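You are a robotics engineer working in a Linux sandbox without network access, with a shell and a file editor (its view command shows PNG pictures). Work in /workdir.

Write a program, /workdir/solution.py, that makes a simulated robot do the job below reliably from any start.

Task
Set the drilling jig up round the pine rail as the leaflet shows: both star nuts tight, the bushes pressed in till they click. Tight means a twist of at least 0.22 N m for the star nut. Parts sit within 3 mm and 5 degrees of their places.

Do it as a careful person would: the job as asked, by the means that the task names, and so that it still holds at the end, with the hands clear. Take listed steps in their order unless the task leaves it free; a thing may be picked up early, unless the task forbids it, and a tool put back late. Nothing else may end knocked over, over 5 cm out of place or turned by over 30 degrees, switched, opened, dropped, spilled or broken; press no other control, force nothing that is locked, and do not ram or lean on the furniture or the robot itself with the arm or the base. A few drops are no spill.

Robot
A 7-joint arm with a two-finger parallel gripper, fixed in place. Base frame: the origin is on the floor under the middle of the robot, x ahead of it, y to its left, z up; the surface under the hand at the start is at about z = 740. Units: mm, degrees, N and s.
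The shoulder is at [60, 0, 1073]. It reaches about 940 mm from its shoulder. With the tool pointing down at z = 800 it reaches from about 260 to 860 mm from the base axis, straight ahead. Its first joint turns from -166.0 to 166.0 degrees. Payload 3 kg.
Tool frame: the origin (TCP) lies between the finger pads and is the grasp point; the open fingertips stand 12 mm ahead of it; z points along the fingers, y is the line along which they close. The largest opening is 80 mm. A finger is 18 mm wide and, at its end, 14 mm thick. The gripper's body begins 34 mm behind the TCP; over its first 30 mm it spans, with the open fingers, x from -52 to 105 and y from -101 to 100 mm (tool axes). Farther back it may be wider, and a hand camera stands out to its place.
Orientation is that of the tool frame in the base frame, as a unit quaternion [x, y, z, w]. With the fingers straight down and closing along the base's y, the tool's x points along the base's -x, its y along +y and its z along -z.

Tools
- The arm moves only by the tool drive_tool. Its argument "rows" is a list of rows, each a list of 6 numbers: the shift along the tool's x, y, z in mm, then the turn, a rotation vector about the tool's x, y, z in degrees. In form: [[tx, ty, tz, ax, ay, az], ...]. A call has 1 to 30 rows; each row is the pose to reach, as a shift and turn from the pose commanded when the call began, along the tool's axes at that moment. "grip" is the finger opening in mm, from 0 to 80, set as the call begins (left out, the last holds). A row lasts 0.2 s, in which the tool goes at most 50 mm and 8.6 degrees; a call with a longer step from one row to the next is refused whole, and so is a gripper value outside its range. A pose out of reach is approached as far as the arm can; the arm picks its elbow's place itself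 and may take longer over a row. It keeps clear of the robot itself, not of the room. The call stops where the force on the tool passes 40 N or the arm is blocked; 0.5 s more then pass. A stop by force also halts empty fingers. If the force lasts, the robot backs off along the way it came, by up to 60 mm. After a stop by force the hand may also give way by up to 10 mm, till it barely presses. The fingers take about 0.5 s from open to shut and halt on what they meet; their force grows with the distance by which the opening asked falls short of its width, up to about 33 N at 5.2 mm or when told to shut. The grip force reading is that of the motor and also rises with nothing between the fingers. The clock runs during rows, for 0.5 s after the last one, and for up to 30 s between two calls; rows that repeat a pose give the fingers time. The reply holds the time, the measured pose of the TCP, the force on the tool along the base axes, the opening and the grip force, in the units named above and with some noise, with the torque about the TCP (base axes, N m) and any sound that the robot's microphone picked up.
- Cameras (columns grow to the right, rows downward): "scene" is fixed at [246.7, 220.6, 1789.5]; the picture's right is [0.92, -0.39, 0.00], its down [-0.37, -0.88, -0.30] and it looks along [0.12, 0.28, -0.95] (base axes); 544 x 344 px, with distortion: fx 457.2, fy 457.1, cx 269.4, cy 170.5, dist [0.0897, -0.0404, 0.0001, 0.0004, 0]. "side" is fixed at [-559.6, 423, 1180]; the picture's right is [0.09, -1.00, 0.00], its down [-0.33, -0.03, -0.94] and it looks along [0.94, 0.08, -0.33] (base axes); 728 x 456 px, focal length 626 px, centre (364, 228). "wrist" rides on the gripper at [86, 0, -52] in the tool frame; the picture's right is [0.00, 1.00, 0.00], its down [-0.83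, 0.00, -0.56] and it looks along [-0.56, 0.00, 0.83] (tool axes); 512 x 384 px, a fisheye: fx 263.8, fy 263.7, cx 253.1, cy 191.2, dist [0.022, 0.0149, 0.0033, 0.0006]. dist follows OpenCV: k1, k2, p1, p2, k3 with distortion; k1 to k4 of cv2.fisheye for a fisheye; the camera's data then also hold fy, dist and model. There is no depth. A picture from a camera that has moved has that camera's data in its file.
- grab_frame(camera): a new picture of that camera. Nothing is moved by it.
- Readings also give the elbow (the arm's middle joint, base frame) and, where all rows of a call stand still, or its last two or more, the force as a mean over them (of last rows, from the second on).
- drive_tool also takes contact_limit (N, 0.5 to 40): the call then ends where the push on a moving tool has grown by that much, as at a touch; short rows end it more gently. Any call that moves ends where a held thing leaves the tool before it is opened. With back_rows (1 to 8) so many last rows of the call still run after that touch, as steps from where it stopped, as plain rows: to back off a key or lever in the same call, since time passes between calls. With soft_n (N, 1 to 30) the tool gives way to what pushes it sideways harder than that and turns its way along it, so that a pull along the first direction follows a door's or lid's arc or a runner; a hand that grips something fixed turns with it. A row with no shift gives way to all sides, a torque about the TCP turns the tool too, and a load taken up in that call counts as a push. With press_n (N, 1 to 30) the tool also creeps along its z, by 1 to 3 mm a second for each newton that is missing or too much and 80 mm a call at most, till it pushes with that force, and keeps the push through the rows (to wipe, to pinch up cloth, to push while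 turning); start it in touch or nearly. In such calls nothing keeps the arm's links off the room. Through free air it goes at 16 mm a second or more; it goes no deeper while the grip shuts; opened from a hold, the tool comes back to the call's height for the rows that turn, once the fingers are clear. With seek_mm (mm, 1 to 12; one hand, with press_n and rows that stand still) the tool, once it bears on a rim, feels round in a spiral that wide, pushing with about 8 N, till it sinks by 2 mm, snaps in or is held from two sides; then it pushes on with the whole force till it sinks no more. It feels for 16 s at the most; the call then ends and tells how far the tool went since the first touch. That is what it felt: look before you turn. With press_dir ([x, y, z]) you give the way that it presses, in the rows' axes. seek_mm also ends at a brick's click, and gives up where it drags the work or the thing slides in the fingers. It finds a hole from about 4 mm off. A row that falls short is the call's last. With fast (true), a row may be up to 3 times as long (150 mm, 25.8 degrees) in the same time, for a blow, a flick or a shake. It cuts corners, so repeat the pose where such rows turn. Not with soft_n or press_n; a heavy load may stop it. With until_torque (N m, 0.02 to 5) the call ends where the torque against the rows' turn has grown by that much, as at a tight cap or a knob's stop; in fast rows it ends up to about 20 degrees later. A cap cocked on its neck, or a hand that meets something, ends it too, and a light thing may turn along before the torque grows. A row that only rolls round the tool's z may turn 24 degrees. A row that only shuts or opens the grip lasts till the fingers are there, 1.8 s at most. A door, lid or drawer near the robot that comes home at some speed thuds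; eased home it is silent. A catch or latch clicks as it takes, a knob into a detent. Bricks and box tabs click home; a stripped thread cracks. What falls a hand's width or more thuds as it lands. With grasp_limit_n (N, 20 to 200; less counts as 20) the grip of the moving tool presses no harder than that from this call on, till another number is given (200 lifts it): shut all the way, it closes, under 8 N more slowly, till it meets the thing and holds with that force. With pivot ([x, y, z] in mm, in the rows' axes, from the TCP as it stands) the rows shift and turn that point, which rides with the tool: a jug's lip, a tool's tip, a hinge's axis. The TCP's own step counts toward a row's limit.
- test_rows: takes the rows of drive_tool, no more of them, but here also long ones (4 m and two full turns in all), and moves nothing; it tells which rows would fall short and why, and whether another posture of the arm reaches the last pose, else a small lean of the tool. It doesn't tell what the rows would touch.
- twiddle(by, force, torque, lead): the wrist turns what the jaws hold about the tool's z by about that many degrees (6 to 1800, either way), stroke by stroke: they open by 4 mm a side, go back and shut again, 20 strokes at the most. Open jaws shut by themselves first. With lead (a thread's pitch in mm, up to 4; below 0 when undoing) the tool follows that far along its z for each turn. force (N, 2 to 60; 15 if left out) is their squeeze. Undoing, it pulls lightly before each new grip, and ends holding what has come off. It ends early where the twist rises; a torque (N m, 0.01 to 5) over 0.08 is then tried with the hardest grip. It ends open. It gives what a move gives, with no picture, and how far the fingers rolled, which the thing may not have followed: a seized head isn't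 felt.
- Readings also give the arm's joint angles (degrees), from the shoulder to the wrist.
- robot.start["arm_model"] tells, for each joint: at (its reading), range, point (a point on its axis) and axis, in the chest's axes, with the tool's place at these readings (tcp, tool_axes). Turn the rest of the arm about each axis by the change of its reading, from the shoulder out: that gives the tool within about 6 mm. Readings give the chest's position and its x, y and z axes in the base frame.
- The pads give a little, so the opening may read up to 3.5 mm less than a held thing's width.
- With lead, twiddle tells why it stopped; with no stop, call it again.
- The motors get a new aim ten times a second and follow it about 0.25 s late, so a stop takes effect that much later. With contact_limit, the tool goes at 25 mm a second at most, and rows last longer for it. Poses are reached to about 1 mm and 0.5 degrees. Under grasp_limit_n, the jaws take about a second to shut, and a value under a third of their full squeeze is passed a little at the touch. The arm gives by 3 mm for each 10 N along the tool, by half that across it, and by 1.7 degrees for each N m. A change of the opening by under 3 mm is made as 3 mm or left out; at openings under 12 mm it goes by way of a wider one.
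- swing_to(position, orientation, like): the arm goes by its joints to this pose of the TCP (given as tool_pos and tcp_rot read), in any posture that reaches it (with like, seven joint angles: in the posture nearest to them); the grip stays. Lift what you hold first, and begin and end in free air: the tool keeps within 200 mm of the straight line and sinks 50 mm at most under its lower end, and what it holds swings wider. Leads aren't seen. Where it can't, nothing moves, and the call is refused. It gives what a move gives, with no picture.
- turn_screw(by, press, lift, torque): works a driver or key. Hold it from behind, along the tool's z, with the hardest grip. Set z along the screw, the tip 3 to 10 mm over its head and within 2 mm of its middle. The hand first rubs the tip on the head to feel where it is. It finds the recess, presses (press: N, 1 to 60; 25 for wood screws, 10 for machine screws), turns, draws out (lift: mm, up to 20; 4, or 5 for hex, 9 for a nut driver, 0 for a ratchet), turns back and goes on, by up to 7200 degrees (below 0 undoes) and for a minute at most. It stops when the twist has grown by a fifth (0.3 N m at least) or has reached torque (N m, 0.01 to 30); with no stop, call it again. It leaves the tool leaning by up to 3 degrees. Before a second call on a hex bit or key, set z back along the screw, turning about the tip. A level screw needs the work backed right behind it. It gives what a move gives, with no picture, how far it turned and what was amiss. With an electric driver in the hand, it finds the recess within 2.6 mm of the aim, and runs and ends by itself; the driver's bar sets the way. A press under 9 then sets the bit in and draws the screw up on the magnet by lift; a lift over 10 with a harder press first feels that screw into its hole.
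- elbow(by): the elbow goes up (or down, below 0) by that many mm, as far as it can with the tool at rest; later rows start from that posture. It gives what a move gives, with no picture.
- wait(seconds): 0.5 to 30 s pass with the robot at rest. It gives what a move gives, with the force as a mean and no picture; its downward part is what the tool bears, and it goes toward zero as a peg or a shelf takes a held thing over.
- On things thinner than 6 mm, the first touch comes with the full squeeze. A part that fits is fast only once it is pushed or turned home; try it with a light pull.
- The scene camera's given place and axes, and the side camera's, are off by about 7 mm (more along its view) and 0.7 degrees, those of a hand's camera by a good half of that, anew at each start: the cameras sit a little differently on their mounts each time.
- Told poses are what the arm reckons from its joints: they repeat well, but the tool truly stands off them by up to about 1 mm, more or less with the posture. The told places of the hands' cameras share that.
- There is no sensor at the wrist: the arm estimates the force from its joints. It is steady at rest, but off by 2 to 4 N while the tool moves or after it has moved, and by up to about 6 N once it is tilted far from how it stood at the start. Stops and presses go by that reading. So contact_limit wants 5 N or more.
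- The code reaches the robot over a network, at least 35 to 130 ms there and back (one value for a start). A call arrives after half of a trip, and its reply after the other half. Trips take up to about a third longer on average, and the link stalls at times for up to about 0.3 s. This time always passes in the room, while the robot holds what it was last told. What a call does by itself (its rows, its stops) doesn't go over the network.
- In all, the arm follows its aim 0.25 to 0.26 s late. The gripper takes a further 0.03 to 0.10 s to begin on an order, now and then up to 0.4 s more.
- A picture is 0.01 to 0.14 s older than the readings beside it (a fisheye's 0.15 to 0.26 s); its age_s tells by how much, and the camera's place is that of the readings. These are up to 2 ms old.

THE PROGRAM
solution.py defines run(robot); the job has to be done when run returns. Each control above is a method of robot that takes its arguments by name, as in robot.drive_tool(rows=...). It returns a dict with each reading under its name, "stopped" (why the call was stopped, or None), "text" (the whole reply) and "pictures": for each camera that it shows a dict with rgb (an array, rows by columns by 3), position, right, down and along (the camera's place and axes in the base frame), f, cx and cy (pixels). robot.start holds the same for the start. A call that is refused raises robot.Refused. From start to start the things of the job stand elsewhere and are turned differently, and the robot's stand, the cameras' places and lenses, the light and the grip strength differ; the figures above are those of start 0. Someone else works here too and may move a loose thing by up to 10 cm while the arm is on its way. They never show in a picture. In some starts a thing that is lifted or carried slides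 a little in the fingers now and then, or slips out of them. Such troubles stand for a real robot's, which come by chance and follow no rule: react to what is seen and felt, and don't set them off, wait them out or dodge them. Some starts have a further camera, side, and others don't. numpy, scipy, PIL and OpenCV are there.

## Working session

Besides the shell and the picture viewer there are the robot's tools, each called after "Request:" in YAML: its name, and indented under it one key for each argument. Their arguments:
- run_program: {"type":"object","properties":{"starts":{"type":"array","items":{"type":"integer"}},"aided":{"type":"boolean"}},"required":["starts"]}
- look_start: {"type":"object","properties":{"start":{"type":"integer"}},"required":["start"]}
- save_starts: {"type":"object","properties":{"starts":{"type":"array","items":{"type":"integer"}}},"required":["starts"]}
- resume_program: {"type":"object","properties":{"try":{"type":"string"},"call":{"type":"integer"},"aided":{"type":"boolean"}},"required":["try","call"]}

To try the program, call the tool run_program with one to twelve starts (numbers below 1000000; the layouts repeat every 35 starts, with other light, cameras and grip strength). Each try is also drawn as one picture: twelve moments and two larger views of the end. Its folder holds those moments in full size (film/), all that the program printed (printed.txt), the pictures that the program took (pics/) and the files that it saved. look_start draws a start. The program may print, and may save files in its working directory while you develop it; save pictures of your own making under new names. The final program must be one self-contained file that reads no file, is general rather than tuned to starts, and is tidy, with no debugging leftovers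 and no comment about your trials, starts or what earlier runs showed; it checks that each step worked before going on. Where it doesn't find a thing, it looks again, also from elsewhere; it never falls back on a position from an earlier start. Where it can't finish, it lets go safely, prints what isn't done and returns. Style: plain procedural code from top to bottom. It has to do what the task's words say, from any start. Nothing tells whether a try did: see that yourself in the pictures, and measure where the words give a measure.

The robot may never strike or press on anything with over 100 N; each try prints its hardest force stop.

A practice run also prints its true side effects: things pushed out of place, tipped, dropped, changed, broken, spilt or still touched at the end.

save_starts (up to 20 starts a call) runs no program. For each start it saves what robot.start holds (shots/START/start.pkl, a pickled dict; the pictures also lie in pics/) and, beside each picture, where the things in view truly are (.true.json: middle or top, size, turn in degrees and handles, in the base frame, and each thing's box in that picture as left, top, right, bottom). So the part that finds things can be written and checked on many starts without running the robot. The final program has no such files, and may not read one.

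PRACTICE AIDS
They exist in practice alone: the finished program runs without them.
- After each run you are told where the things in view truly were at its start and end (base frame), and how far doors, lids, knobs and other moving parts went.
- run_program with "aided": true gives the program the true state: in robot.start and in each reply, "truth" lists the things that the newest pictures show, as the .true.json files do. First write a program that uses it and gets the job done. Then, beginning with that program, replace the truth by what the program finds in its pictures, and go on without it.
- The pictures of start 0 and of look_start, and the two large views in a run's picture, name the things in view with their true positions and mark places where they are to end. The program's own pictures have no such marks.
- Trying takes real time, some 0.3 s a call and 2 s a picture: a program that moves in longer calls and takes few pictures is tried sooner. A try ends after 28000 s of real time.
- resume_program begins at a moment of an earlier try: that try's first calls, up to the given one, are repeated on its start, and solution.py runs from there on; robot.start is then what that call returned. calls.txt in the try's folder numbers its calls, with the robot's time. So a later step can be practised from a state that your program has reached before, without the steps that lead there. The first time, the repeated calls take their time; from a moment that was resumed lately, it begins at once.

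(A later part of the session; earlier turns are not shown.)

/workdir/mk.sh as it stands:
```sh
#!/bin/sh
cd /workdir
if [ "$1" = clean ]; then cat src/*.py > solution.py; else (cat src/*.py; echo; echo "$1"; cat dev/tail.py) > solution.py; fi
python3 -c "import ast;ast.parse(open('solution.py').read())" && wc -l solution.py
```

```bash
cd /workdir && cat src/i_work.py
```

```text
# ---------------------------------------------------------------- handling the parts

# What is fitted, in the leaflet's order: the part, its seat and the heading of the hand there.
STEPS = ([('pad', (s * PAD_X, 0, DECK), 90) for s in SIDES]
         + [('stop', (x, y, DECK), 90) for x, y in STOP_PLACES]
         + [('sleeve', (s * STUD_X, 0, DECK), 90) for s in SIDES]
         + [('rail', (0, 0, 28), 180), ('plate', (0, 0, 48), 180)]
         + [('nut', (s * STUD_X, 0, 58), 90) for s in SIDES]
         + [('bush', (s * BUSH_X, 0, 49), 90 - s * 90) for s in SIDES])
PATIENCE = 20  # how many moves may be spent on one seat
PROUD = {'nut': 7.5, 'bush': 1.5}  # how far these stand over their seats before they are screwed down or pressed in
LOWEST_BY_STUD = STUD_TOP - 34 + 1.2  # the least height of the tool with its body over a stud
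RING = [(0, 0)] + [(reach * np.cos(angle), reach * np.sin(angle))
                   for reach in (1.1, 2.1) for angle in np.radians([45, 225, 135, 315, 90, 270, 0, 180])]
TRIES = {'pad': RING, 'rail': [(0, 0), (1.3, 0), (-1.3, 0), (2.6, 0), (-2.6, 0)]}  # offsets to feel for a seat at


def holding(world):
    """Whether the part is still between the fingers."""
    held = world['held']
    if held and not (abs(world['opening'] - held['width']) < 4.5 and 'left' not in (world['reading']['stopped'] or '')):
        print('The', held['kind'], 'has slipped out of the fingers.')
        world['lost'], world['held'] = here(world)[:2], None
        world['dropped'].add(held['kind'])
        note(world, world['robot'].wait(seconds=2))
        rise_clear(world)
    return world['held'] is not None


def rise_clear(world, rise=HOVER):
    glide(world, [raised(here(world), rise)], pace=15)


def let_go(world, spare=10, back=0):
    """Opens the fingers, draws them back and takes the hand up. The part then counts as loose where it was left."""
    held, world['held'] = world['held'], None
    thing = {'kind': held['kind'], 'pose': world['tool'] @ held['pose'], 'score': 0.7, 'shown': 1, 'distance': 300}
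    opened = [world['tool']] * 3 + [world['tool'] @ pose((0, 0, -step)) for step in range(10, back + 1, 10)]
    drive(world, opened, grip=min(80, world['opening'] + spare))
    rise_clear(world)
    world['loose'].append(thing)
    world['lost'] = place_of(thing)[:2]
    return thing


def measure_hold(world, wide, askew=0.0):
    """Fits the held part's pose in the fingers to a new picture. Tells whether the part was made out."""
    held = world['held']
    kind, view = held['kind'], look(world)
    part, eye = PARTS[kind], camera_of(world, view)[:3, 3]
    box = box_round(world, view, kind, view['tool'] @ held['pose'], 40)
    pixels, points, sight = patch_of(world, view, box, solids(world), blends(part['colour']))
    blob = (colour_masks(world, view)[part['colour']][pixels] > 0) & (sight > 0)
    centre = middle(kind, held['pose']) * (0, 1, 1)
    covers, starts = hand_cover(view) if wide else covers_of(view, solids(world)), [(0, 0, 0)]
    if wide:
        alongs = range(-12, 13, 4) if kind in LONG else (-5, 0, 5)
        starts = list(itertools.product(alongs, [0], (-8, 0, 8))) + [(0, 4, 0), (0, -4, 0)]
    fits = []
    for spread, (along, deeper, pitch) in [(0.12, (0, 0, 0))] + [(1, start) for start in starts]:
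        def placing(numbers):
            shift, turn = numbers[:3] + (along, 0, deeper), numbers[3:] + (0, pitch, 0)
            return view['tool'] @ pose(centre + shift, turn) @ pose(-centre) @ held['pose']
        numbers, share = fit_edges(world, [(view, part['shape'], placing, covers)],
                                   [3, 0.3, 3 * spread, 0.3 + askew, 6 * spread, 0.3 + askew], [8, 8, 5, 3, 2, 2], 1.0)
        filled = overlap(kind, placing(numbers), eye, points, sight * 1e4, blob)[0] * (kind != 'sleeve')
        fits.append((share + 0.8 * filled + 0.06 * (spread < 1), (share, placing(numbers))))
    share, frame = best_of(fits)
    if share > 0.42:
        held['pose'] = inverse(view['tool']) @ frame
    return share > 0.42


def squared(kind, held):
    """A held part's pose once the flat pads have turned it square to them."""
    closing = held[1, :3] * (np.abs(held[1, :3]) == np.abs(held[1, :3]).max())
    if kind in ROUND and closing[2] == 0:
        closing = held[1, :3] * (1, 1, 0)
    return nudged(kind, held, 0, np.degrees(np.cross(held[:3, :3] @ unit(closing), (0, 1, 0))))


def pick_up(world, thing):
    """Looks at a part from just over it, grips it and lifts it. Returns the grasp, or None."""
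    kind, colour, looked = thing['kind'], PARTS[thing['kind']]['colour'], False
    for _ in range(5):
        grasp = plan_grasp(world, thing)
        if grasp is None:
            return None
        stance, hover = grasp['stance'], raised(grasp['stance'], HOVER)
        if looked and gap(world, hand_pose(hover)) < 16:
            break
        travel(world, hover, grasp['opening'])
        view = look(world)
        near = [other for other in take_in(world, view)
                if other['kind'] == kind and np.linalg.norm(place_of(other) - place_of(thing)) < 130]
        if any(other is thing for other in world['loose']) \
                and part_in_sight(world, view, kind, thing['pose'], solids(world, thing), blends(colour)) < 0.7:
            near.append(thing)
        if not near:
            forget(world, thing)
            world['lost'] = place_of(thing)[:2]
            return None
        thing, looked = min(near, key=lambda other: np.linalg.norm(place_of(other) - place_of(thing))), True
    else:
        return None
    glide(world, [raised(stance, 40)], pace=15, grip=grasp['opening'])
    forget(world, thing)
    world.update(lost=place_of(thing)[:2], recent=[])
    if not glide(world, [stance], pace=5, contact_limit=8) and here(world)[2] > stance[2] + 2:
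        rise_clear(world)
        return None
    stand(world, 4, grip=0)
    held = inverse(world['tool']) @ grasp['pose']
    if abs(held[2, 2]) > 0.7 and kind in ROUND:
        held = held @ pose(turn=(0, 0, bearing(inverse(held)[:3, :3] @ (-1, 0, 0))))
    elif grasp['direct'] and held[0, 0] > 0:
        held = held @ pose(turn=(0, 0, 180))
    held[1, 3] -= middle(kind, held)[1]
    world['held'] = {'kind': kind, 'pose': held, 'width': world['opening']}
    if on_edge(world['held']) and grasp['pose'][1, 2] * stance[1] < 0:  # it rolled off the jig: its top faces outward
        world['held']['pose'] = held = nudged(kind, held, 0, 180 * held[:3, 0])
    if abs(world['opening'] - grasp['width']) > 5:
        forget(world, let_go(world, grasp['opening'] - world['opening'] + 8))
        return None
    measure_hold(world, False, np.linalg.norm(turn_of(inverse(held) @ squared(kind, held))))
    world['held']['pose'] = squared(kind, world['held']['pose'])
    rise_clear(world, 30)
    return grasp if holding(world) else None


def lay_down(world, stance):
    """Brings the held part down on the table at a stance. Tells whether it is still in the fingers."""
    travel(world, raised(stance, 35))
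    for limit in (6, 10):
        if holding(world) and here(world)[2] > stance[2] + 4:
            glide(world, [raised(stance, -0.5)], pace=4, contact_limit=limit)
    return holding(world)


def put_down(world, lean):
    """Puts the held part on bare table, turning it toward upright."""
    kind = world['held']['kind']
    stance = plan_rest(world, rest_lean(kind, world['held']['pose'], lean)[0])
    if stance is None:
        stance = plan_rest(world, lean)
    if stance is None:
        stance = raised(here(world), -lowest(kind, world['tool'] @ world['held']['pose']))
    if lay_down(world, stance) and on_edge(world['held']):
        forget(world, let_go(world, 16, 50))
    elif world['held']:
        let_go(world, 16)


def seat_stance(world, seat, aside=(0, 0)):
    """The stance that brings the held part on to its seat."""
    kind, place, heading = seat
    frame = pose(np.add(place, (*aside, PROUD.get(kind, 0))), (0, 0, heading))
    return stance_of(frame @ inverse(world['held']['pose']))


def hook_in(world, stance):
    """Dips the rail's far edge in front of the two stops, lays it against them, and swings the near edge in."""
    edge = pose((0, SIZE['rail'][1] / 2, 28))
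    way = [pose((0, aside, rise)) @ edge @ pose(turn=(-roll, 0, 0)) @ inverse(edge) @ hand_pose(stance)
           for aside, rise, roll in ((-3, 21, 10), (-3, 11, 10), (1.3, 11, 10), (2, 10.5, 0), (0, 9, 0))]
    glide(world, [stance_of(tool) for tool in way], pace=4, contact_limit=20)


def insert(world, seat):
    """Takes the held part over its seat and lowers it on to it, feeling for the way in. Tells whether it went in."""
    kind = seat[0]
    above = PARTS[kind]['rise'] + 5
    arrived = travel(world, raised(seat_stance(world, seat), above + 5))
    if not (holding(world) and arrived and measure_hold(world, True)):
        return False
    for aside in TRIES.get(kind, RING[:3]):
        stance = seat_stance(world, seat, np.mean(world['felt'][-3:] or [(0, 0)], axis=0) + aside)
        slid = stance[:3] - seat[1] - (RAIL_GRIP * (kind == 'rail'), 0, PROUD.get(kind, 0) + PARTS[kind]['hold'])
        if abs(stance[4]) > (4 if kind == 'nut' else 12) or abs(slid[2]) > 5 \
                or np.linalg.norm(slid[:2]) > (6 if kind == 'rail' else 12):
            return False
        if not glide(world, [raised(stance, above)], pace=6, contact_limit=15):
            holding(world)
            return False
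        if kind == 'rail':
            hook_in(world, stance)
        end = raised(stance, max(-1.0, LOWEST_BY_STUD - stance[2]) if kind == 'pad' else -1.0)
        glide(world, [end], pace=3, contact_limit=6)
        if holding(world) and kind not in ('pad', 'rail') and here(world)[2] > stance[2] + 1.5:
            stand(world, press_n=10, seek_mm=2.5, press_dir=[float(value) for value in -world['tool'][2, :3]])
        if not holding(world):
            return False
        if here(world)[2] < max(end[2] + 1.2, stance[2] + (2.2 if kind in PROUD else 1.6)):
            if kind != 'rail':
                world['felt'].append(np.clip((here(world) - seat_stance(world, seat))[:2], -2, 2))
            return True
        glide(world, [np.r_[here(world)[:2], stance[2] + above, stance[3:]]], pace=6)
        if not holding(world) or not measure_hold(world, True):
            return False
    return False


def unwind(world):
    """Opens the fingers round a nut and rolls the hand back, by whole lobes, to the middle of its range."""
    roll = -60 * round((world['reading']['joint angles'][6] + 30) / 60)
    stand(world, 2, grip=56)
    drive(world, [world['tool'] @ pose(turn=(0, 0, roll * k / 15)) for k in range(1, 16)])
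    tidy_elbow(world)


def tighten(world, seat):
    """Spins a nut down its stud, then turns it on till the twist is well over what the leaflet asks."""
    robot, level = world['robot'], seat[1][2] + PARTS['nut']['hold']
    stand(world, 3, grip=46)
    glide(world, [np.r_[seat[1][:2], level + PROUD['nut'] - 3, here(world)[3], 0, 0]], pace=4)
    for _ in range(7):
        if not note(world, robot.twiddle(by=1800, torque=0.3, lead=1.25))['stopped']:
            tidy_elbow(world)
            continue
        unwind(world)
        heading = min(here(world)[3] + np.arange(0, 360, 60), key=lambda heading: abs(wrap(heading - seat[2] - 30)))
        glide(world, [np.r_[seat[1][:2], level, heading, 0, 0]])
        width = stand(world, 4, grip=0)['gripper_width']
        twists, forced = [], False
        while width > 30 and len(twists) < 50 and not forced and not (len(twists) > 11 and np.mean(twists[-8:]) > 0.4):
            reply = note(world, robot.drive_tool(rows=[[0, 0, 0, 0, 0, 1.0]] * 2))
            twists.append(reply['torque'][2])
            forced = len(twists) > 8 and reply['gripper_width'] > width + 0.7
        stand(world, 3, grip=56)
        if width < 30 or (len(twists) < 50 and np.mean(twists[-8:]) > 0.25):
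            return width > 30
    unwind(world)
    return False


def unscrew(world, nut):
    """Turns a nut that did not come down tight back off its thread. Returns its pose on top of the stud."""
    stance = np.r_[carry(nut, (0, 0, PARTS['nut']['hold'])), 90, 0, 0]
    travel(world, raised(stance, HOVER), 56)
    glide(world, [stance], pace=5, contact_limit=8)
    for _ in range(3):
        if note(world, world['robot'].twiddle(by=-1800, torque=1.0, lead=-1.25))['stopped']:
            break
        tidy_elbow(world)
    unwind(world)
    rise_clear(world)
    return pose((0, 0, STUD_TOP - 4 - nut[2, 3])) @ nut


def clicked(world):
    return 'snap' in world['heard'] or 'click' in world['heard']


def press_home(world, seat):
    """Presses a bush in with the shut fingertips. Tells whether it clicked."""
    top = np.r_[np.add(seat[1], (0, 0, SIZE['bush'][2] + 12)), seat[2], 0, 0]
    for _ in range(2):
        if clicked(world):
            break
        glide(world, [raised(top, 20)], pace=15, grip=0)
        glide(world, [raised(top, -3)], pace=3, contact_limit=6)
        pressed = 0.0
        while pressed < 24 and not clicked(world):
            step = 2.0 if world['reading']['ft_force'][2] < 16 else 1.0
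            pressed += step
            if note(world, world['robot'].drive_tool(rows=[[0, 0, step, 0, 0, 0]] * 2))['stopped']:
                break
        glide(world, [raised(top, 40)], pace=10)
    if not clicked(world):
        print('The bush did not click.')
        world['plate_wrong'] = world['plate_fell'] and missing(world, 'bush') == PARTS['bush']['count']
        world['patience'] -= PATIENCE if world['plate_wrong'] else 6
    return clicked(world)


def sighting(kind, frame):
    return {'kind': kind, 'pose': frame, 'score': 0.9, 'shown': 1, 'distance': 150}


def look_at_seat(world, kind, frame, heading, least):
    """The pose of the part that stands at a seat or close to it, with edges at least so crisp, or None."""
    travel(world, np.r_[frame[:3, 3] + (0, 0, PARTS[kind]['hold'] + HOVER), heading, 0, 0], 70)
    view, known = look(world), solids(dict(world, loose=[]))
    shape, covers = PARTS[kind]['shape'], covers_of(view, known)
    fits = []
    for rise, yaw in itertools.product((0, 4, 8), (0, 20, 40) if kind == 'nut' else (0,)):
        def placing(numbers):
            return nudged(kind, frame, numbers[:3] + (0, 0, rise), numbers[3:] + (0, 0, yaw))
        numbers, share = fit_edges(world, [(view, shape, placing, covers)],
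                                   [0.6, 0.6, 3, 1, 1, 10 if kind == 'nut' else 2], [5, 3, 2, 2])
        fits.append((share + 0.05 * (rise == 0), placing(numbers)))
    found = best_of(fits)
    _, pixels, normals, _ = seen_edges(world, view, shape, found, covers, 1.0)
    slopes = np.dstack(np.gradient(log_colours(view), axis=(1, 0)))
    if len(pixels) < 20 or crispness(slopes, pixels, normals).mean() < least:
        return None
    colour = colour_share(world, view, kind, found, known)
    return found if colour is None or colour > 0.35 else None


def seated(world, seat, felt, proud=0.0):
    """Looks at a seat, from other sides too if need be. Returns the pose of the part there, and whether it is home."""
    kind, place, heading = seat
    frame = pose(np.add(place, (0, 0, proud)), (0, 0, heading))
    least = 0.45 if kind != 'sleeve' else -0.07 if felt else 0.2  # a sleeve shows faintly on the deck
    sightings = [None]
    for turn in (0, 30, -30):
        found = look_at_seat(world, kind, frame, heading + turn, least)
        if found is not None:
            sightings.append(found)
            miss = middle(kind, found) - middle(kind, frame)
            if np.linalg.norm(miss[:2]) < 2.4 and abs(miss[2]) < (4 if kind == 'sleeve' else 2.2) \
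                    and found[2, 2] > np.cos(np.radians(4)):
                return found, True
    return sightings[-1], False


def search(world, kind):
    """Looks for the parts of a kind: round the place where one was last, over the table, then round the jig."""
    spots = [((x, y, 330), 90, (-22, -12, 0, 10)) for x, y in SURVEY]
    spots += [(place, heading, (lean, 0)) for place, heading, lean in CLOSE_UPS]
    if 'lost' in world:
        place = world.pop('lost')
        spots[:0] = [(np.r_[place - 80 * pose(turn=(0, 0, heading))[:2, 0], 230], heading, (-15, 0, 15))
                     for heading in (90, 170, 10)]
    for place, heading, leans in spots:
        stances = [camera_stance(world, place, heading, lean) for lean in leans]
        stance = next((stance for stance in stances if reachable(world, stance, relief(solids(world)))), None)
        if stance is not None:
            travel(world, stance, 80)
            take_in(world, look(world))
        sure = [thing for thing in candidates(world, kind) if thing['score'] > 0.8
                and (len(world['recent']) > 2 or not by_jig(thing, 70))]
        if len(sure) >= missing(world, kind):
            return
    world['dropped'].add(kind)


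def choose(world, things):
    """Of these loose parts, the one that is easiest to take, or None where none can be taken."""
    plans = [(plan_grasp(world, thing), thing) for thing in things]
    costs = [(plan['cost'] + 0.05 * np.linalg.norm(place_of(thing) - here(world)[:3]), thing)
             for plan, thing in plans if plan]
    return min(costs, key=lambda item: item[0])[1] if costs else None


def make_room(world, things):
    """Moves aside a loose part that keeps the fingers from one of these. Tells whether there was one."""
    for thing in things:
        near = [other for other in world['loose'] if other is not thing
                and np.linalg.norm(place_of(other) - place_of(thing)) < 130 + SIZE[other['kind']][0] / 2]
        rests = [[part for part in world['loose'] if part is not other] for other in near]
        other = choose(world, [other for other, rest in zip(near, rests) if plan_grasp(dict(world, loose=rest), thing)])
        if other is not None:
            grasp = pick_up(world, other)
            if grasp is not None:
                put_down(world, grasp['stance'][4])
            return True
    return False


def slide_free(world, things):
    """Slides one of these parts, with the fingertips, to where it can be gripped. Tells whether that was tried."""
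    for thing in things:
        plan = plan_slide(world, thing)
        if plan is None:
            continue
        travel(world, raised(plan[0], HOVER), 70)
        take_in(world, look(world))
        thing = next((other for other in world['loose'] if same_part(other, thing)), None)
        plan = thing and plan_slide(world, thing)
        if plan:
            stance, shift, pushing = plan
            world['recent'] = []
            travel(world, raised(stance, 35), 0)
            touched = not glide(world, [raised(stance, 0 if pushing else -7)], pace=3, contact_limit=6)
            if touched != pushing:
                down = np.r_[stance[:2], here(world)[2] - 2 * touched, stance[3:]]
                glide(world, [down, down, down + np.r_[shift + 5 * unit(shift), 0, 0, 0]], pace=5, contact_limit=25)
                world['lost'] = place_of(thing)[:2] + shift[:2]
                world['dropped'].add(thing['kind'])
                forget(world, thing)
            rise_clear(world)
        return True
    return False


def fetch(world, kind):
    """Takes up a loose part of a kind, clearing the way to it if need be. Returns the grasp, or None."""
    if len(candidates(world, kind)) < missing(world, kind):
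        search(world, kind)
    things = candidates(world, kind)[:missing(world, kind)]
    things = [thing for thing in things if by_jig(thing, -5)] or things
    thing = choose(world, things)
    if thing is not None:
        return pick_up(world, thing)
    if not make_room(world, things) and not slide_free(world, things):
        world['loose'] = [other for other in world['loose'] if other['kind'] != kind]
        world['patience'] -= 4
    return None


def fit_part(world, seat):
    """Does one step of the leaflet for one seat, trying again after mishaps. Tells whether it is done."""
    kind, world['patience'] = seat[0], PATIENCE
    while world['patience'] > 0:
        world['patience'] -= 1
        grasp = fetch(world, kind)
        if grasp is None:
            continue
        world['heard'] = ''
        placed = grasp['direct'] and insert(world, seat)
        if not placed and world['held']:
            put_down(world, grasp['stance'][4])
            continue
        if not placed and np.linalg.norm(world['lost'] - seat[1][:2]) > 45:
            continue
        done = kind != 'nut' or (placed and tighten(world, seat))
        if placed:
            forget(world, let_go(world))
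        if kind == 'bush':
            done = seated(world, seat, placed, PROUD[kind])[1] and press_home(world, seat)
        found, home = seated(world, seat, placed)
        if done and home:
            world['fitted'].append({'kind': kind, 'pose': found})
            world['loose'] = [thing for thing in world['loose'] if not same_part(thing, world['fitted'][-1])]
            world['plate_fell'] |= 'plate' in world['dropped']
            world['dropped'].discard(kind)
            world.pop('lost', None)
            return True
        world['dropped'].add(kind)
        if found is not None:
            found = unscrew(world, found) if kind == 'nut' and placed else found
            world['loose'].append(sighting(kind, found))
    return False


def take_off(world, kind):
    """Takes the parts of a kind that lie loose on the jig off it. Tells whether that worked."""
    for _ in range(8):
        if len(candidates(world, kind)) < missing(world, kind):
            search(world, kind)
        if not any(by_jig(thing, -5) for thing in candidates(world, kind)):
            return True
        grasp = fetch(world, kind)
        if grasp is not None:
            put_down(world, grasp['stance'][4])
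    return False


def turn_over(world):
    """Lays the held plate on the table and turns it end over end, letting it pivot in a light grip."""
    plan = plan_swing(world)
    if plan is None:
        return False
    stance, way = plan
    if lay_down(world, stance):
        world.update(held=None, lost=stance[:2], recent=[])
        stand(world, 3, grip=56)
        if glide(world, way[:1], pace=5, contact_limit=8):
            stand(world, 7, grip=0, grasp_limit_n=20)
            glide(world, way[1:], pace=20)
        stand(world, 3, grip=56, grasp_limit_n=200)
        rise_clear(world)
    return True


def reverse_plate(world):
    """Strips the jig down to the rail and turns the plate over. Tells whether that worked.

    The plate's faces look alike, but the bushes click only into its top, and a fall may have left that below.
    """
    print('The plate is taken off again and turned over.')
    world['plate_wrong'] = False
    if not take_off(world, 'bush'):
        return False
    while world['fitted'][-1]['kind'] == 'nut':
        world['loose'].append(sighting('nut', unscrew(world, world['fitted'][-1]['pose'])))
        world['fitted'].pop()
        if not take_off(world, 'nut'):
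            return False
    world['loose'].append(sighting('plate', world['fitted'].pop()['pose']))
    for _ in range(6):
        grasp = fetch(world, 'plate')
        if grasp is not None and grasp['direct']:
            return turn_over(world)
        if grasp is not None:
            put_down(world, grasp['stance'][4])
    return False


def assemble(world):
    """Goes through the leaflet's steps for as long as they work."""
    for _ in range(4):
        if all(fit_part(world, seat) for seat in STEPS[len(world['fitted']):]):
            return
        if not (world['plate_wrong'] and reverse_plate(world)):
            return


def run(robot):
    world = begin(robot)
    try:
        if take_stock(world) or take_stock(world):
            assemble(world)
        else:
            print('The jig was not found.')
    except (robot.Refused, ArithmeticError, LookupError, TypeError, ValueError, cv2.error) as trouble:
        print('The work was broken off:', trouble)
    if world['held']:
        put_down(world, here(world)[4])
    glide(world, [raised(here(world), max(0, 220 - here(world)[2]))], grip=80)
    left = STEPS[len(world['fitted']):]
    print('Not done: ' + ', '.join(seat[0] for seat in left) + '.' if left else 'The jig is set up.')
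```

```bash
cd /workdir && ls runs | tail -12 && cat dev/q64.py | head -40 && cat dev/tail.py && tail -40 runs/047_start8/trace.txt && echo ------- && tail -40 runs/047_start10/trace.txt
```

```text
045_start29
045_start7
046_start10
046_start15
046_start24
046_start32
046_start34
046_start4
047_start10
047_start32
047_start34
047_start8
exec(open('/workdir/dev/rp.py').read())
S,log=snaps('/workdir/runs/'+sys.argv[1]);w=S[-1]['w']
for i in range(int(sys.argv[2]),int(sys.argv[3])):
    n,k,r=log[i]
    if n=='drive_tool':
        note(w,r);print(i+1,len(k['rows']),{a:b for a,b in k.items() if a!='rows'},here(w).round(1).tolist(),r['ft_force'],r['gripper_width'],(r['stopped'] or '')[:60])


# ================= development tail
import pickle, time as _time, traceback as _tb
_run = run
def _show(t): return f"{t['kind']}{place_of(t).round(1).tolist()} up{t['pose'][2,2]:.2f} yaw{bearing(t['pose'][:3,0]):.0f} s{t.get('score',0):.2f}"
_LOG = []
_OUT = []
def _say(*a):
    _OUT.append(' '.join(str(x) for x in a))
def _wrap(name, after):
    f = globals()[name]
    def g(world, *a, **k):
        pre = dict(held=world['held'] and dict(world['held']))
        r = f(world, *a, **k)
        s = after(world, a, r, pre)
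        if s is not None: _say(f"[{len(_LOG)} {world['reading']['time']:.0f}s] {name}:", s)
        return r
    globals()[name] = g
def _r(x, n=1): return np.round(np.array(x, float), n).tolist()
def _hold(w, a, r, pre):
    h0, h1 = pre['held']['pose'], w['held']['pose']; k = w['held']['kind']
    return f"{r} d{_r(middle(k,h1)-middle(k,h0))} turn{_r(turn_of(h1@inverse(h0)))} open {w['opening']}"
_wrap('calibrate', lambda w, a, r, p: f"share {r:.2f} mount {_r(w['mount'][:3,3])} z0 {inverse(w['origin'])[2,3]:.1f}")
_wrap('find_leaflet', lambda w, a, r, p: f"{_r(r[:2,3],0)} {bearing(r[:3,0]):.0f}")
_wrap('take_stock', lambda w, a, r, p: f"{r} " + '; '.join(_show(t) for t in w['loose']))
_wrap('measure_hold', _hold)
_wrap('pick_up', lambda w, a, r, p: _show(a[0]) + (' FAILED' if r is None else f" -> {_r(r['stance'])} direct={r['direct']} m{r['margin']} cost {r['cost']:.0f}"))
_wrap('put_down', lambda w, a, r, p: f"{_r(here(w))}")
_wrap('insert', lambda w, a, r, p: f"{r} " + (f"off {_r(here(w)-seat_stance(w,a[0]))}" if w['held'] else 'LOST'))
_wrap('tighten', lambda w, a, r, p: f"{r} {_r(here(w))}")
_wrap('make_room', lambda w, a, r, p: f"{r}")
_wrap('slide_free', lambda w, a, r, p: f"{r} {_r(here(w))}")
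_wrap('hook_in', lambda w, a, r, p: f"{_r(here(w)-a[0])} F{w['reading']['ft_force']} {w['reading']['stopped']}")
_wrap('press_home', lambda w, a, r, p: f"{r}")
_wrap('search', lambda w, a, r, p: '; '.join(_show(t) for t in w['loose'] if t['kind'] == a[0]))
_wrap('seated', lambda w, a, r, p: f"{a[0][0]} {r[1]} " + ('NONE' if r[0] is None else f"{_r(r[0][:3,3]-a[0][1])} tilt {np.degrees(np.arccos(min(1,r[0][2,2]))):.1f}"))
_wrap('travel', lambda w, a, r, p: None if r else f"SHORT of {_r(a[0])} at {_r(here(w))}")
_INJECT = globals().get('_INJECT', 0)
if _INJECT:
    _insert, _seen = insert, []
    def insert(world, seat):
        rng = world.setdefault('rng', np.random.default_rng(int(abs(world['robot'].start['tool_pos'][1]) * 10) + _INJECT))
        if _seen.count(seat) < globals().get('_TIMES', 1) and seat[0] in _KINDS:
            _seen.append(seat)
            at = np.array([rng.uniform(-140, 140), rng.uniform(-60, 80)]) * ((0.4, 1) if seat[0] in LONG else (1, 1))
            if globals().get('_GAP'): at = np.array([at[0], rng.uniform(62, 95) if seat[0] not in LONG else rng.uniform(45, 80)])
            goal = np.r_[at, rng.uniform(100, 120) + 15 * (seat[0] in HEADED), seat[2] + rng.uniform(-25, 25), 0, 0]
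            if globals().get('_LOW'):
                pts = np.vstack([hand_points(world['opening'] + 8)] + [carry(world['held']['pose'], POINTS[seat[0]] * (1, k, 1)) for k in (0, 1)])
                goal = low_route(world, raised(seat_stance(world, seat), PARTS[seat[0]]['rise'] + 10), pts)[-int(rng.integers(1, 6))].copy()
                goal[:2] += rng.normal(0, 18, 2)
                goal[2] += max(0, 8 - clearance(cv2.dilate(relief(solids(world)), disc(6)), carry(hand_pose(goal), pts)))
            travel(world, goal)
            if globals().get('_ROLL') and seat[0] in LONG and holding(world):
                glide(world, [np.r_[-330, -130, 130, 180, 0, 0], np.r_[-330, -130, 100, 180, 0, _ROLL]])
            if holding(world):
                stand(world, 2, grip=min(80, world['opening'] + 7)); _say(f'[{len(_LOG)}] inject {seat[0]} at {_r(here(world), 0)}')
                holding(world)
            return False
        return _insert(world, seat)
_wrap('turn_over', lambda w, a, r, p: f"{r} {_r(here(w))}")
_wrap('take_off', lambda w, a, r, p: f"{a[0]} {r}")
if globals().get('_FLIP'):
    _insert0, _flipped = insert, []
    def insert(world, seat):
        if seat[0] == 'plate' and not _flipped:
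            _flipped.append(1); turn_over(world); world['dropped'].add('plate')
            return False
        return _insert0(world, seat)
_wrap('unscrew', lambda w, a, r, p: f"{_r(r[:3,3])} {_r(here(w))}")
if globals().get('_UNSCREW'):
    _seated, _once = seated, set()
    def seated(world, seat, felt, proud=0.0):
        r = _seated(world, seat, felt, proud)
        if seat[0] == 'nut' and seat not in _once: _once.add(seat); return r[0], False
        return r
class _Robot:
    def __init__(s, robot): s.r = robot; s.start = robot.start; s.Refused = robot.Refused
    def __getattr__(s, name):
        def call(**k):
            r = getattr(s.r, name)(**k)
            _LOG.append((name, k, r))
            st = r.get('stopped')
            if (st and 'as much as was asked' not in st and 'twist at' not in st) or r.get('heard'): _say(f"[{len(_LOG)}]   {name} {(st or '')[:90]} {r.get('heard') or ''}")
            return r
        return call
def run(robot):
    t0 = _time.process_time()
    if _INJECT: globals()['_KINDS'] = _GROUPS[int(abs(robot.start['tool_pos'][1]) * 10) % len(_GROUPS)]
    try: _run(_Robot(robot))
    except Exception: _say(_tb.format_exc()); print('CRASH')
    finally:
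        if type(robot).__name__ != 'Replay':
            pickle.dump((robot.start, _LOG), open('replay.pkl', 'wb'))
            open('trace.txt', 'w').write('\n'.join(_OUT) + f'\ncpu {_time.process_time()-t0:.0f}\n')
[355 871s] seated: nut True [0.0, -0.1, -0.4] tilt 0.3
[362 882s] measure_hold: True d[-0.5, -0.0, -0.2] turn[-0.1, -0.1, 0.0] open 35.0
[363 884s] pick_up: nut[243.8, 260.8, 14.0] up1.00 yaw4 s0.99 -> [242.0, 259.2, 26.0, 124.8, 20.0, 0.0] direct=False m7 cost 118
[367 894s] put_down: [220.3, 100.0, 85.3, 66.9, 20.3, 0.0]
[373 902s] measure_hold: True d[-0.6, 0.0, 0.3] turn[0.1, 0.2, 0.1] open 35.0
[374 904s] pick_up: nut[220.5, 100.3, 14.3] up1.00 yaw67 s0.70 -> [220.4, 99.6, 26.0, 67.2, 0.0, 0.0] direct=True m7 cost 2
[376 908s] measure_hold: True d[-0.4, 0.0, 0.2] turn[0.1, 0.5, 0.0] open 35.0
[378 911s] insert: True off [-0.2, 0.9, -0.4, -0.1, 0.1, -0.1]
[400 1101s] tighten: True [112.7, 0.4, 83.8, -251.9, -0.2, 0.0]
[404 1106s] seated: nut True [-0.1, -0.0, -0.2] tilt 0.0
[410 1115s] measure_hold: True d[-0.6, -0.0, -0.0] turn[-0.1, -0.7, -0.0] open 22.8
[411 1117s] pick_up: bush[139.6, 198.5, 11.5] up1.00 yaw0 s0.99 -> [140.3, 196.9, 23.0, 90.0, 0.0, 0.0] direct=True m7 cost 1
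[413] inject bush at [-78.0, 58.0, 80.0, -180.0, -1.0, -0.0]
[443 1182s] search: bush[-47.8, 176.7, 11.5] up1.00 yaw0 s1.00
[449 1194s] measure_hold: True d[-0.5, 0.0, -0.2] turn[-0.1, -0.5, 0.0] open 22.8
[450 1196s] pick_up: bush[-47.8, 176.7, 11.5] up1.00 yaw0 s1.00 -> [-47.9, 175.5, 23.0, 90.0, 0.0, 0.0] direct=True m7 cost 14
[452] inject bush at [-55.0, 44.0, 78.0, -180.0, -0.0, 0.0]
[483 1267s] search: bush[-55.6, 47.0, 54.5] up1.00 yaw-0 s0.98
[489 1281s] measure_hold: True d[-0.2, 0.1, 0.1] turn[0.0, -0.6, -0.0] open 23.1
[490 1282s] pick_up: bush[-55.6, 47.0, 54.5] up1.00 yaw-0 s0.98 -> [-55.6, 46.9, 66.0, 90.0, 0.0, 0.0] direct=True m7 cost 2
[492 1288s] measure_hold: True d[0.1, -0.1, -0.0] turn[-0.0, -0.5, 0.0] open 23.1
[495]   drive_tool stopped in row 2: it sank and bears again, or is held from two sides; the commanded pose i 
[495 1294s] insert: True off [-0.6, 0.2, -0.3, -0.1, -0.0, 0.3]
[499 1299s] seated: bush True [-0.3, 0.1, 1.5] tilt 0.7
[508]   drive_tool  snap
[509 1311s] press_home: True
[511 1313s] seated: bush True [-0.3, 0.3, 0.5] tilt 0.8
[533 1350s] search: 
[533 1350s] make_room: False
[533 1350s] slide_free: False [-2.9, 26.8, 124.7, -109.8, 0.1, 0.2]
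[557 1391s] search: 
[557 1391s] make_room: False
[557 1391s] slide_free: False [-2.7, 27.5, 125.4, -110.0, 0.0, -0.2]
[581 1433s] search: 
[581 1433s] make_room: False
[581 1433s] slide_free: False [-3.4, 26.5, 124.9, -110.1, 0.1, 0.0]
[603 1472s] search: 
[603 1472s] make_room: False
[603 1472s] slide_free: False [-2.6, 27.1, 125.5, -110.0, 0.1, 0.0]
cpu 126
-------
[354 957s] seated: nut True [-0.1, 0.0, 0.2] tilt 0.3
[360 966s] measure_hold: True d[-1.0, -0.1, -0.4] turn[-0.1, -1.0, -0.0] open 23.1
[361 967s] pick_up: bush[45.8, -197.1, 11.5] up1.00 yaw0 s1.00 -> [46.3, -196.8, 23.0, 90.0, 0.0, 0.0] direct=True m7 cost 1
[363] inject bush at [-64.0, -82.0, 71.0, -180.0, -1.0, -0.0]
[365]   drive_tool  thud, thud
[393 1030s] search: bush[163.3, 122.2, 11.5] up1.00 yaw0 s0.98
[399 1042s] measure_hold: True d[-1.6, -0.1, -0.1] turn[-0.1, -0.9, -0.0] open 23.1
[400 1044s] pick_up: bush[163.3, 122.2, 11.5] up1.00 yaw0 s0.98 -> [162.7, 122.5, 23.0, 120.1, 0.0, 0.0] direct=True m7 cost 3
[403] inject bush at [-40.0, -84.0, 71.0, -180.0, -1.0, 0.0]
[432 1112s] search: bush[-21.8, -85.0, 11.8] up0.00 yaw89 s0.93
[438 1125s] measure_hold: True d[0.8, 0.6, -1.5] turn[0.7, -0.4, 0.3] open 22.7
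[439 1127s] pick_up: bush[-21.8, -85.0, 11.8] up0.00 yaw89 s0.93 -> [-21.2, -84.7, 15.0, 88.9, 0.0, -0.0] direct=False m7 cost 183
[443 1140s] put_down: [-280.1, -20.1, 74.6, -159.5, -0.0, 0.1]
[469 1189s] search: bush[-281.1, -20.4, 11.8] up0.00 yaw-160 s0.93
[477 1208s] measure_hold: True d[-1.5, -0.0, -0.5] turn[0.0, 0.4, 0.0] open 23.1
[478 1210s] pick_up: bush[-281.1, -20.4, 11.8] up0.00 yaw-160 s0.93 -> [-280.4, -18.8, 16.6, -68.3, 30.0, 0.0] direct=False m7 cost 129
[484 1229s] put_down: [-179.7, -139.5, 75.6, -225.4, -44.7, -0.2]
[512 1279s] search: bush[-179.8, -139.6, 11.5] up1.00 yaw0 s0.97
[518 1292s] measure_hold: True d[-0.7, -0.0, -0.4] turn[0.1, -1.2, 0.0] open 23.1
[519 1293s] pick_up: bush[-179.8, -139.6, 11.5] up1.00 yaw0 s0.97 -> [-179.9, -140.1, 23.0, 150.0, 0.0, 0.0] direct=True m7 cost 1
[521 1298s] measure_hold: True d[0.4, -0.0, -0.3] turn[0.0, -0.3, 0.0] open 23.1
[524]   drive_tool stopped in row 2: it sank and bears again, or is held from two sides; the commanded pose i 
[524 1304s] insert: True off [-0.9, -0.7, 0.3, 0.0, 0.3, 0.0]
[528 1309s] seated: bush True [0.2, -1.1, 0.6] tilt 1.0
[539]   drive_tool  snap
[540 1323s] press_home: True
[542 1325s] seated: bush True [0.3, -0.5, 0.0] tilt 1.0
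[563 1361s] search: 
[563 1361s] make_room: False
[563 1361s] slide_free: False [-4.4, 30.6, 134.1, -109.8, 0.0, -0.4]
[583 1398s] search: 
[583 1398s] make_room: False
[583 1398s] slide_free: False [-4.1, 30.8, 134.1, -110.2, 0.2, -0.2]
[604 1437s] search: 
[604 1437s] make_room: False
[604 1437s] slide_free: False [-4.1, 30.7, 133.9, -109.7, 0.1, -0.2]
[625 1476s] search: 
[625 1476s] make_room: False
[625 1476s] slide_free: False [-3.9, 31.1, 133.7, -109.8, 0.2, -0.2]
cpu 107
```

```bash
cd /workdir && ./mk.sh && awk 'length>120' src/*.py | head && grep -n "^_INJECT" solution.py
```

```text
2027 solution.py
1970:_INJECT = globals().get('_INJECT', 0)
```

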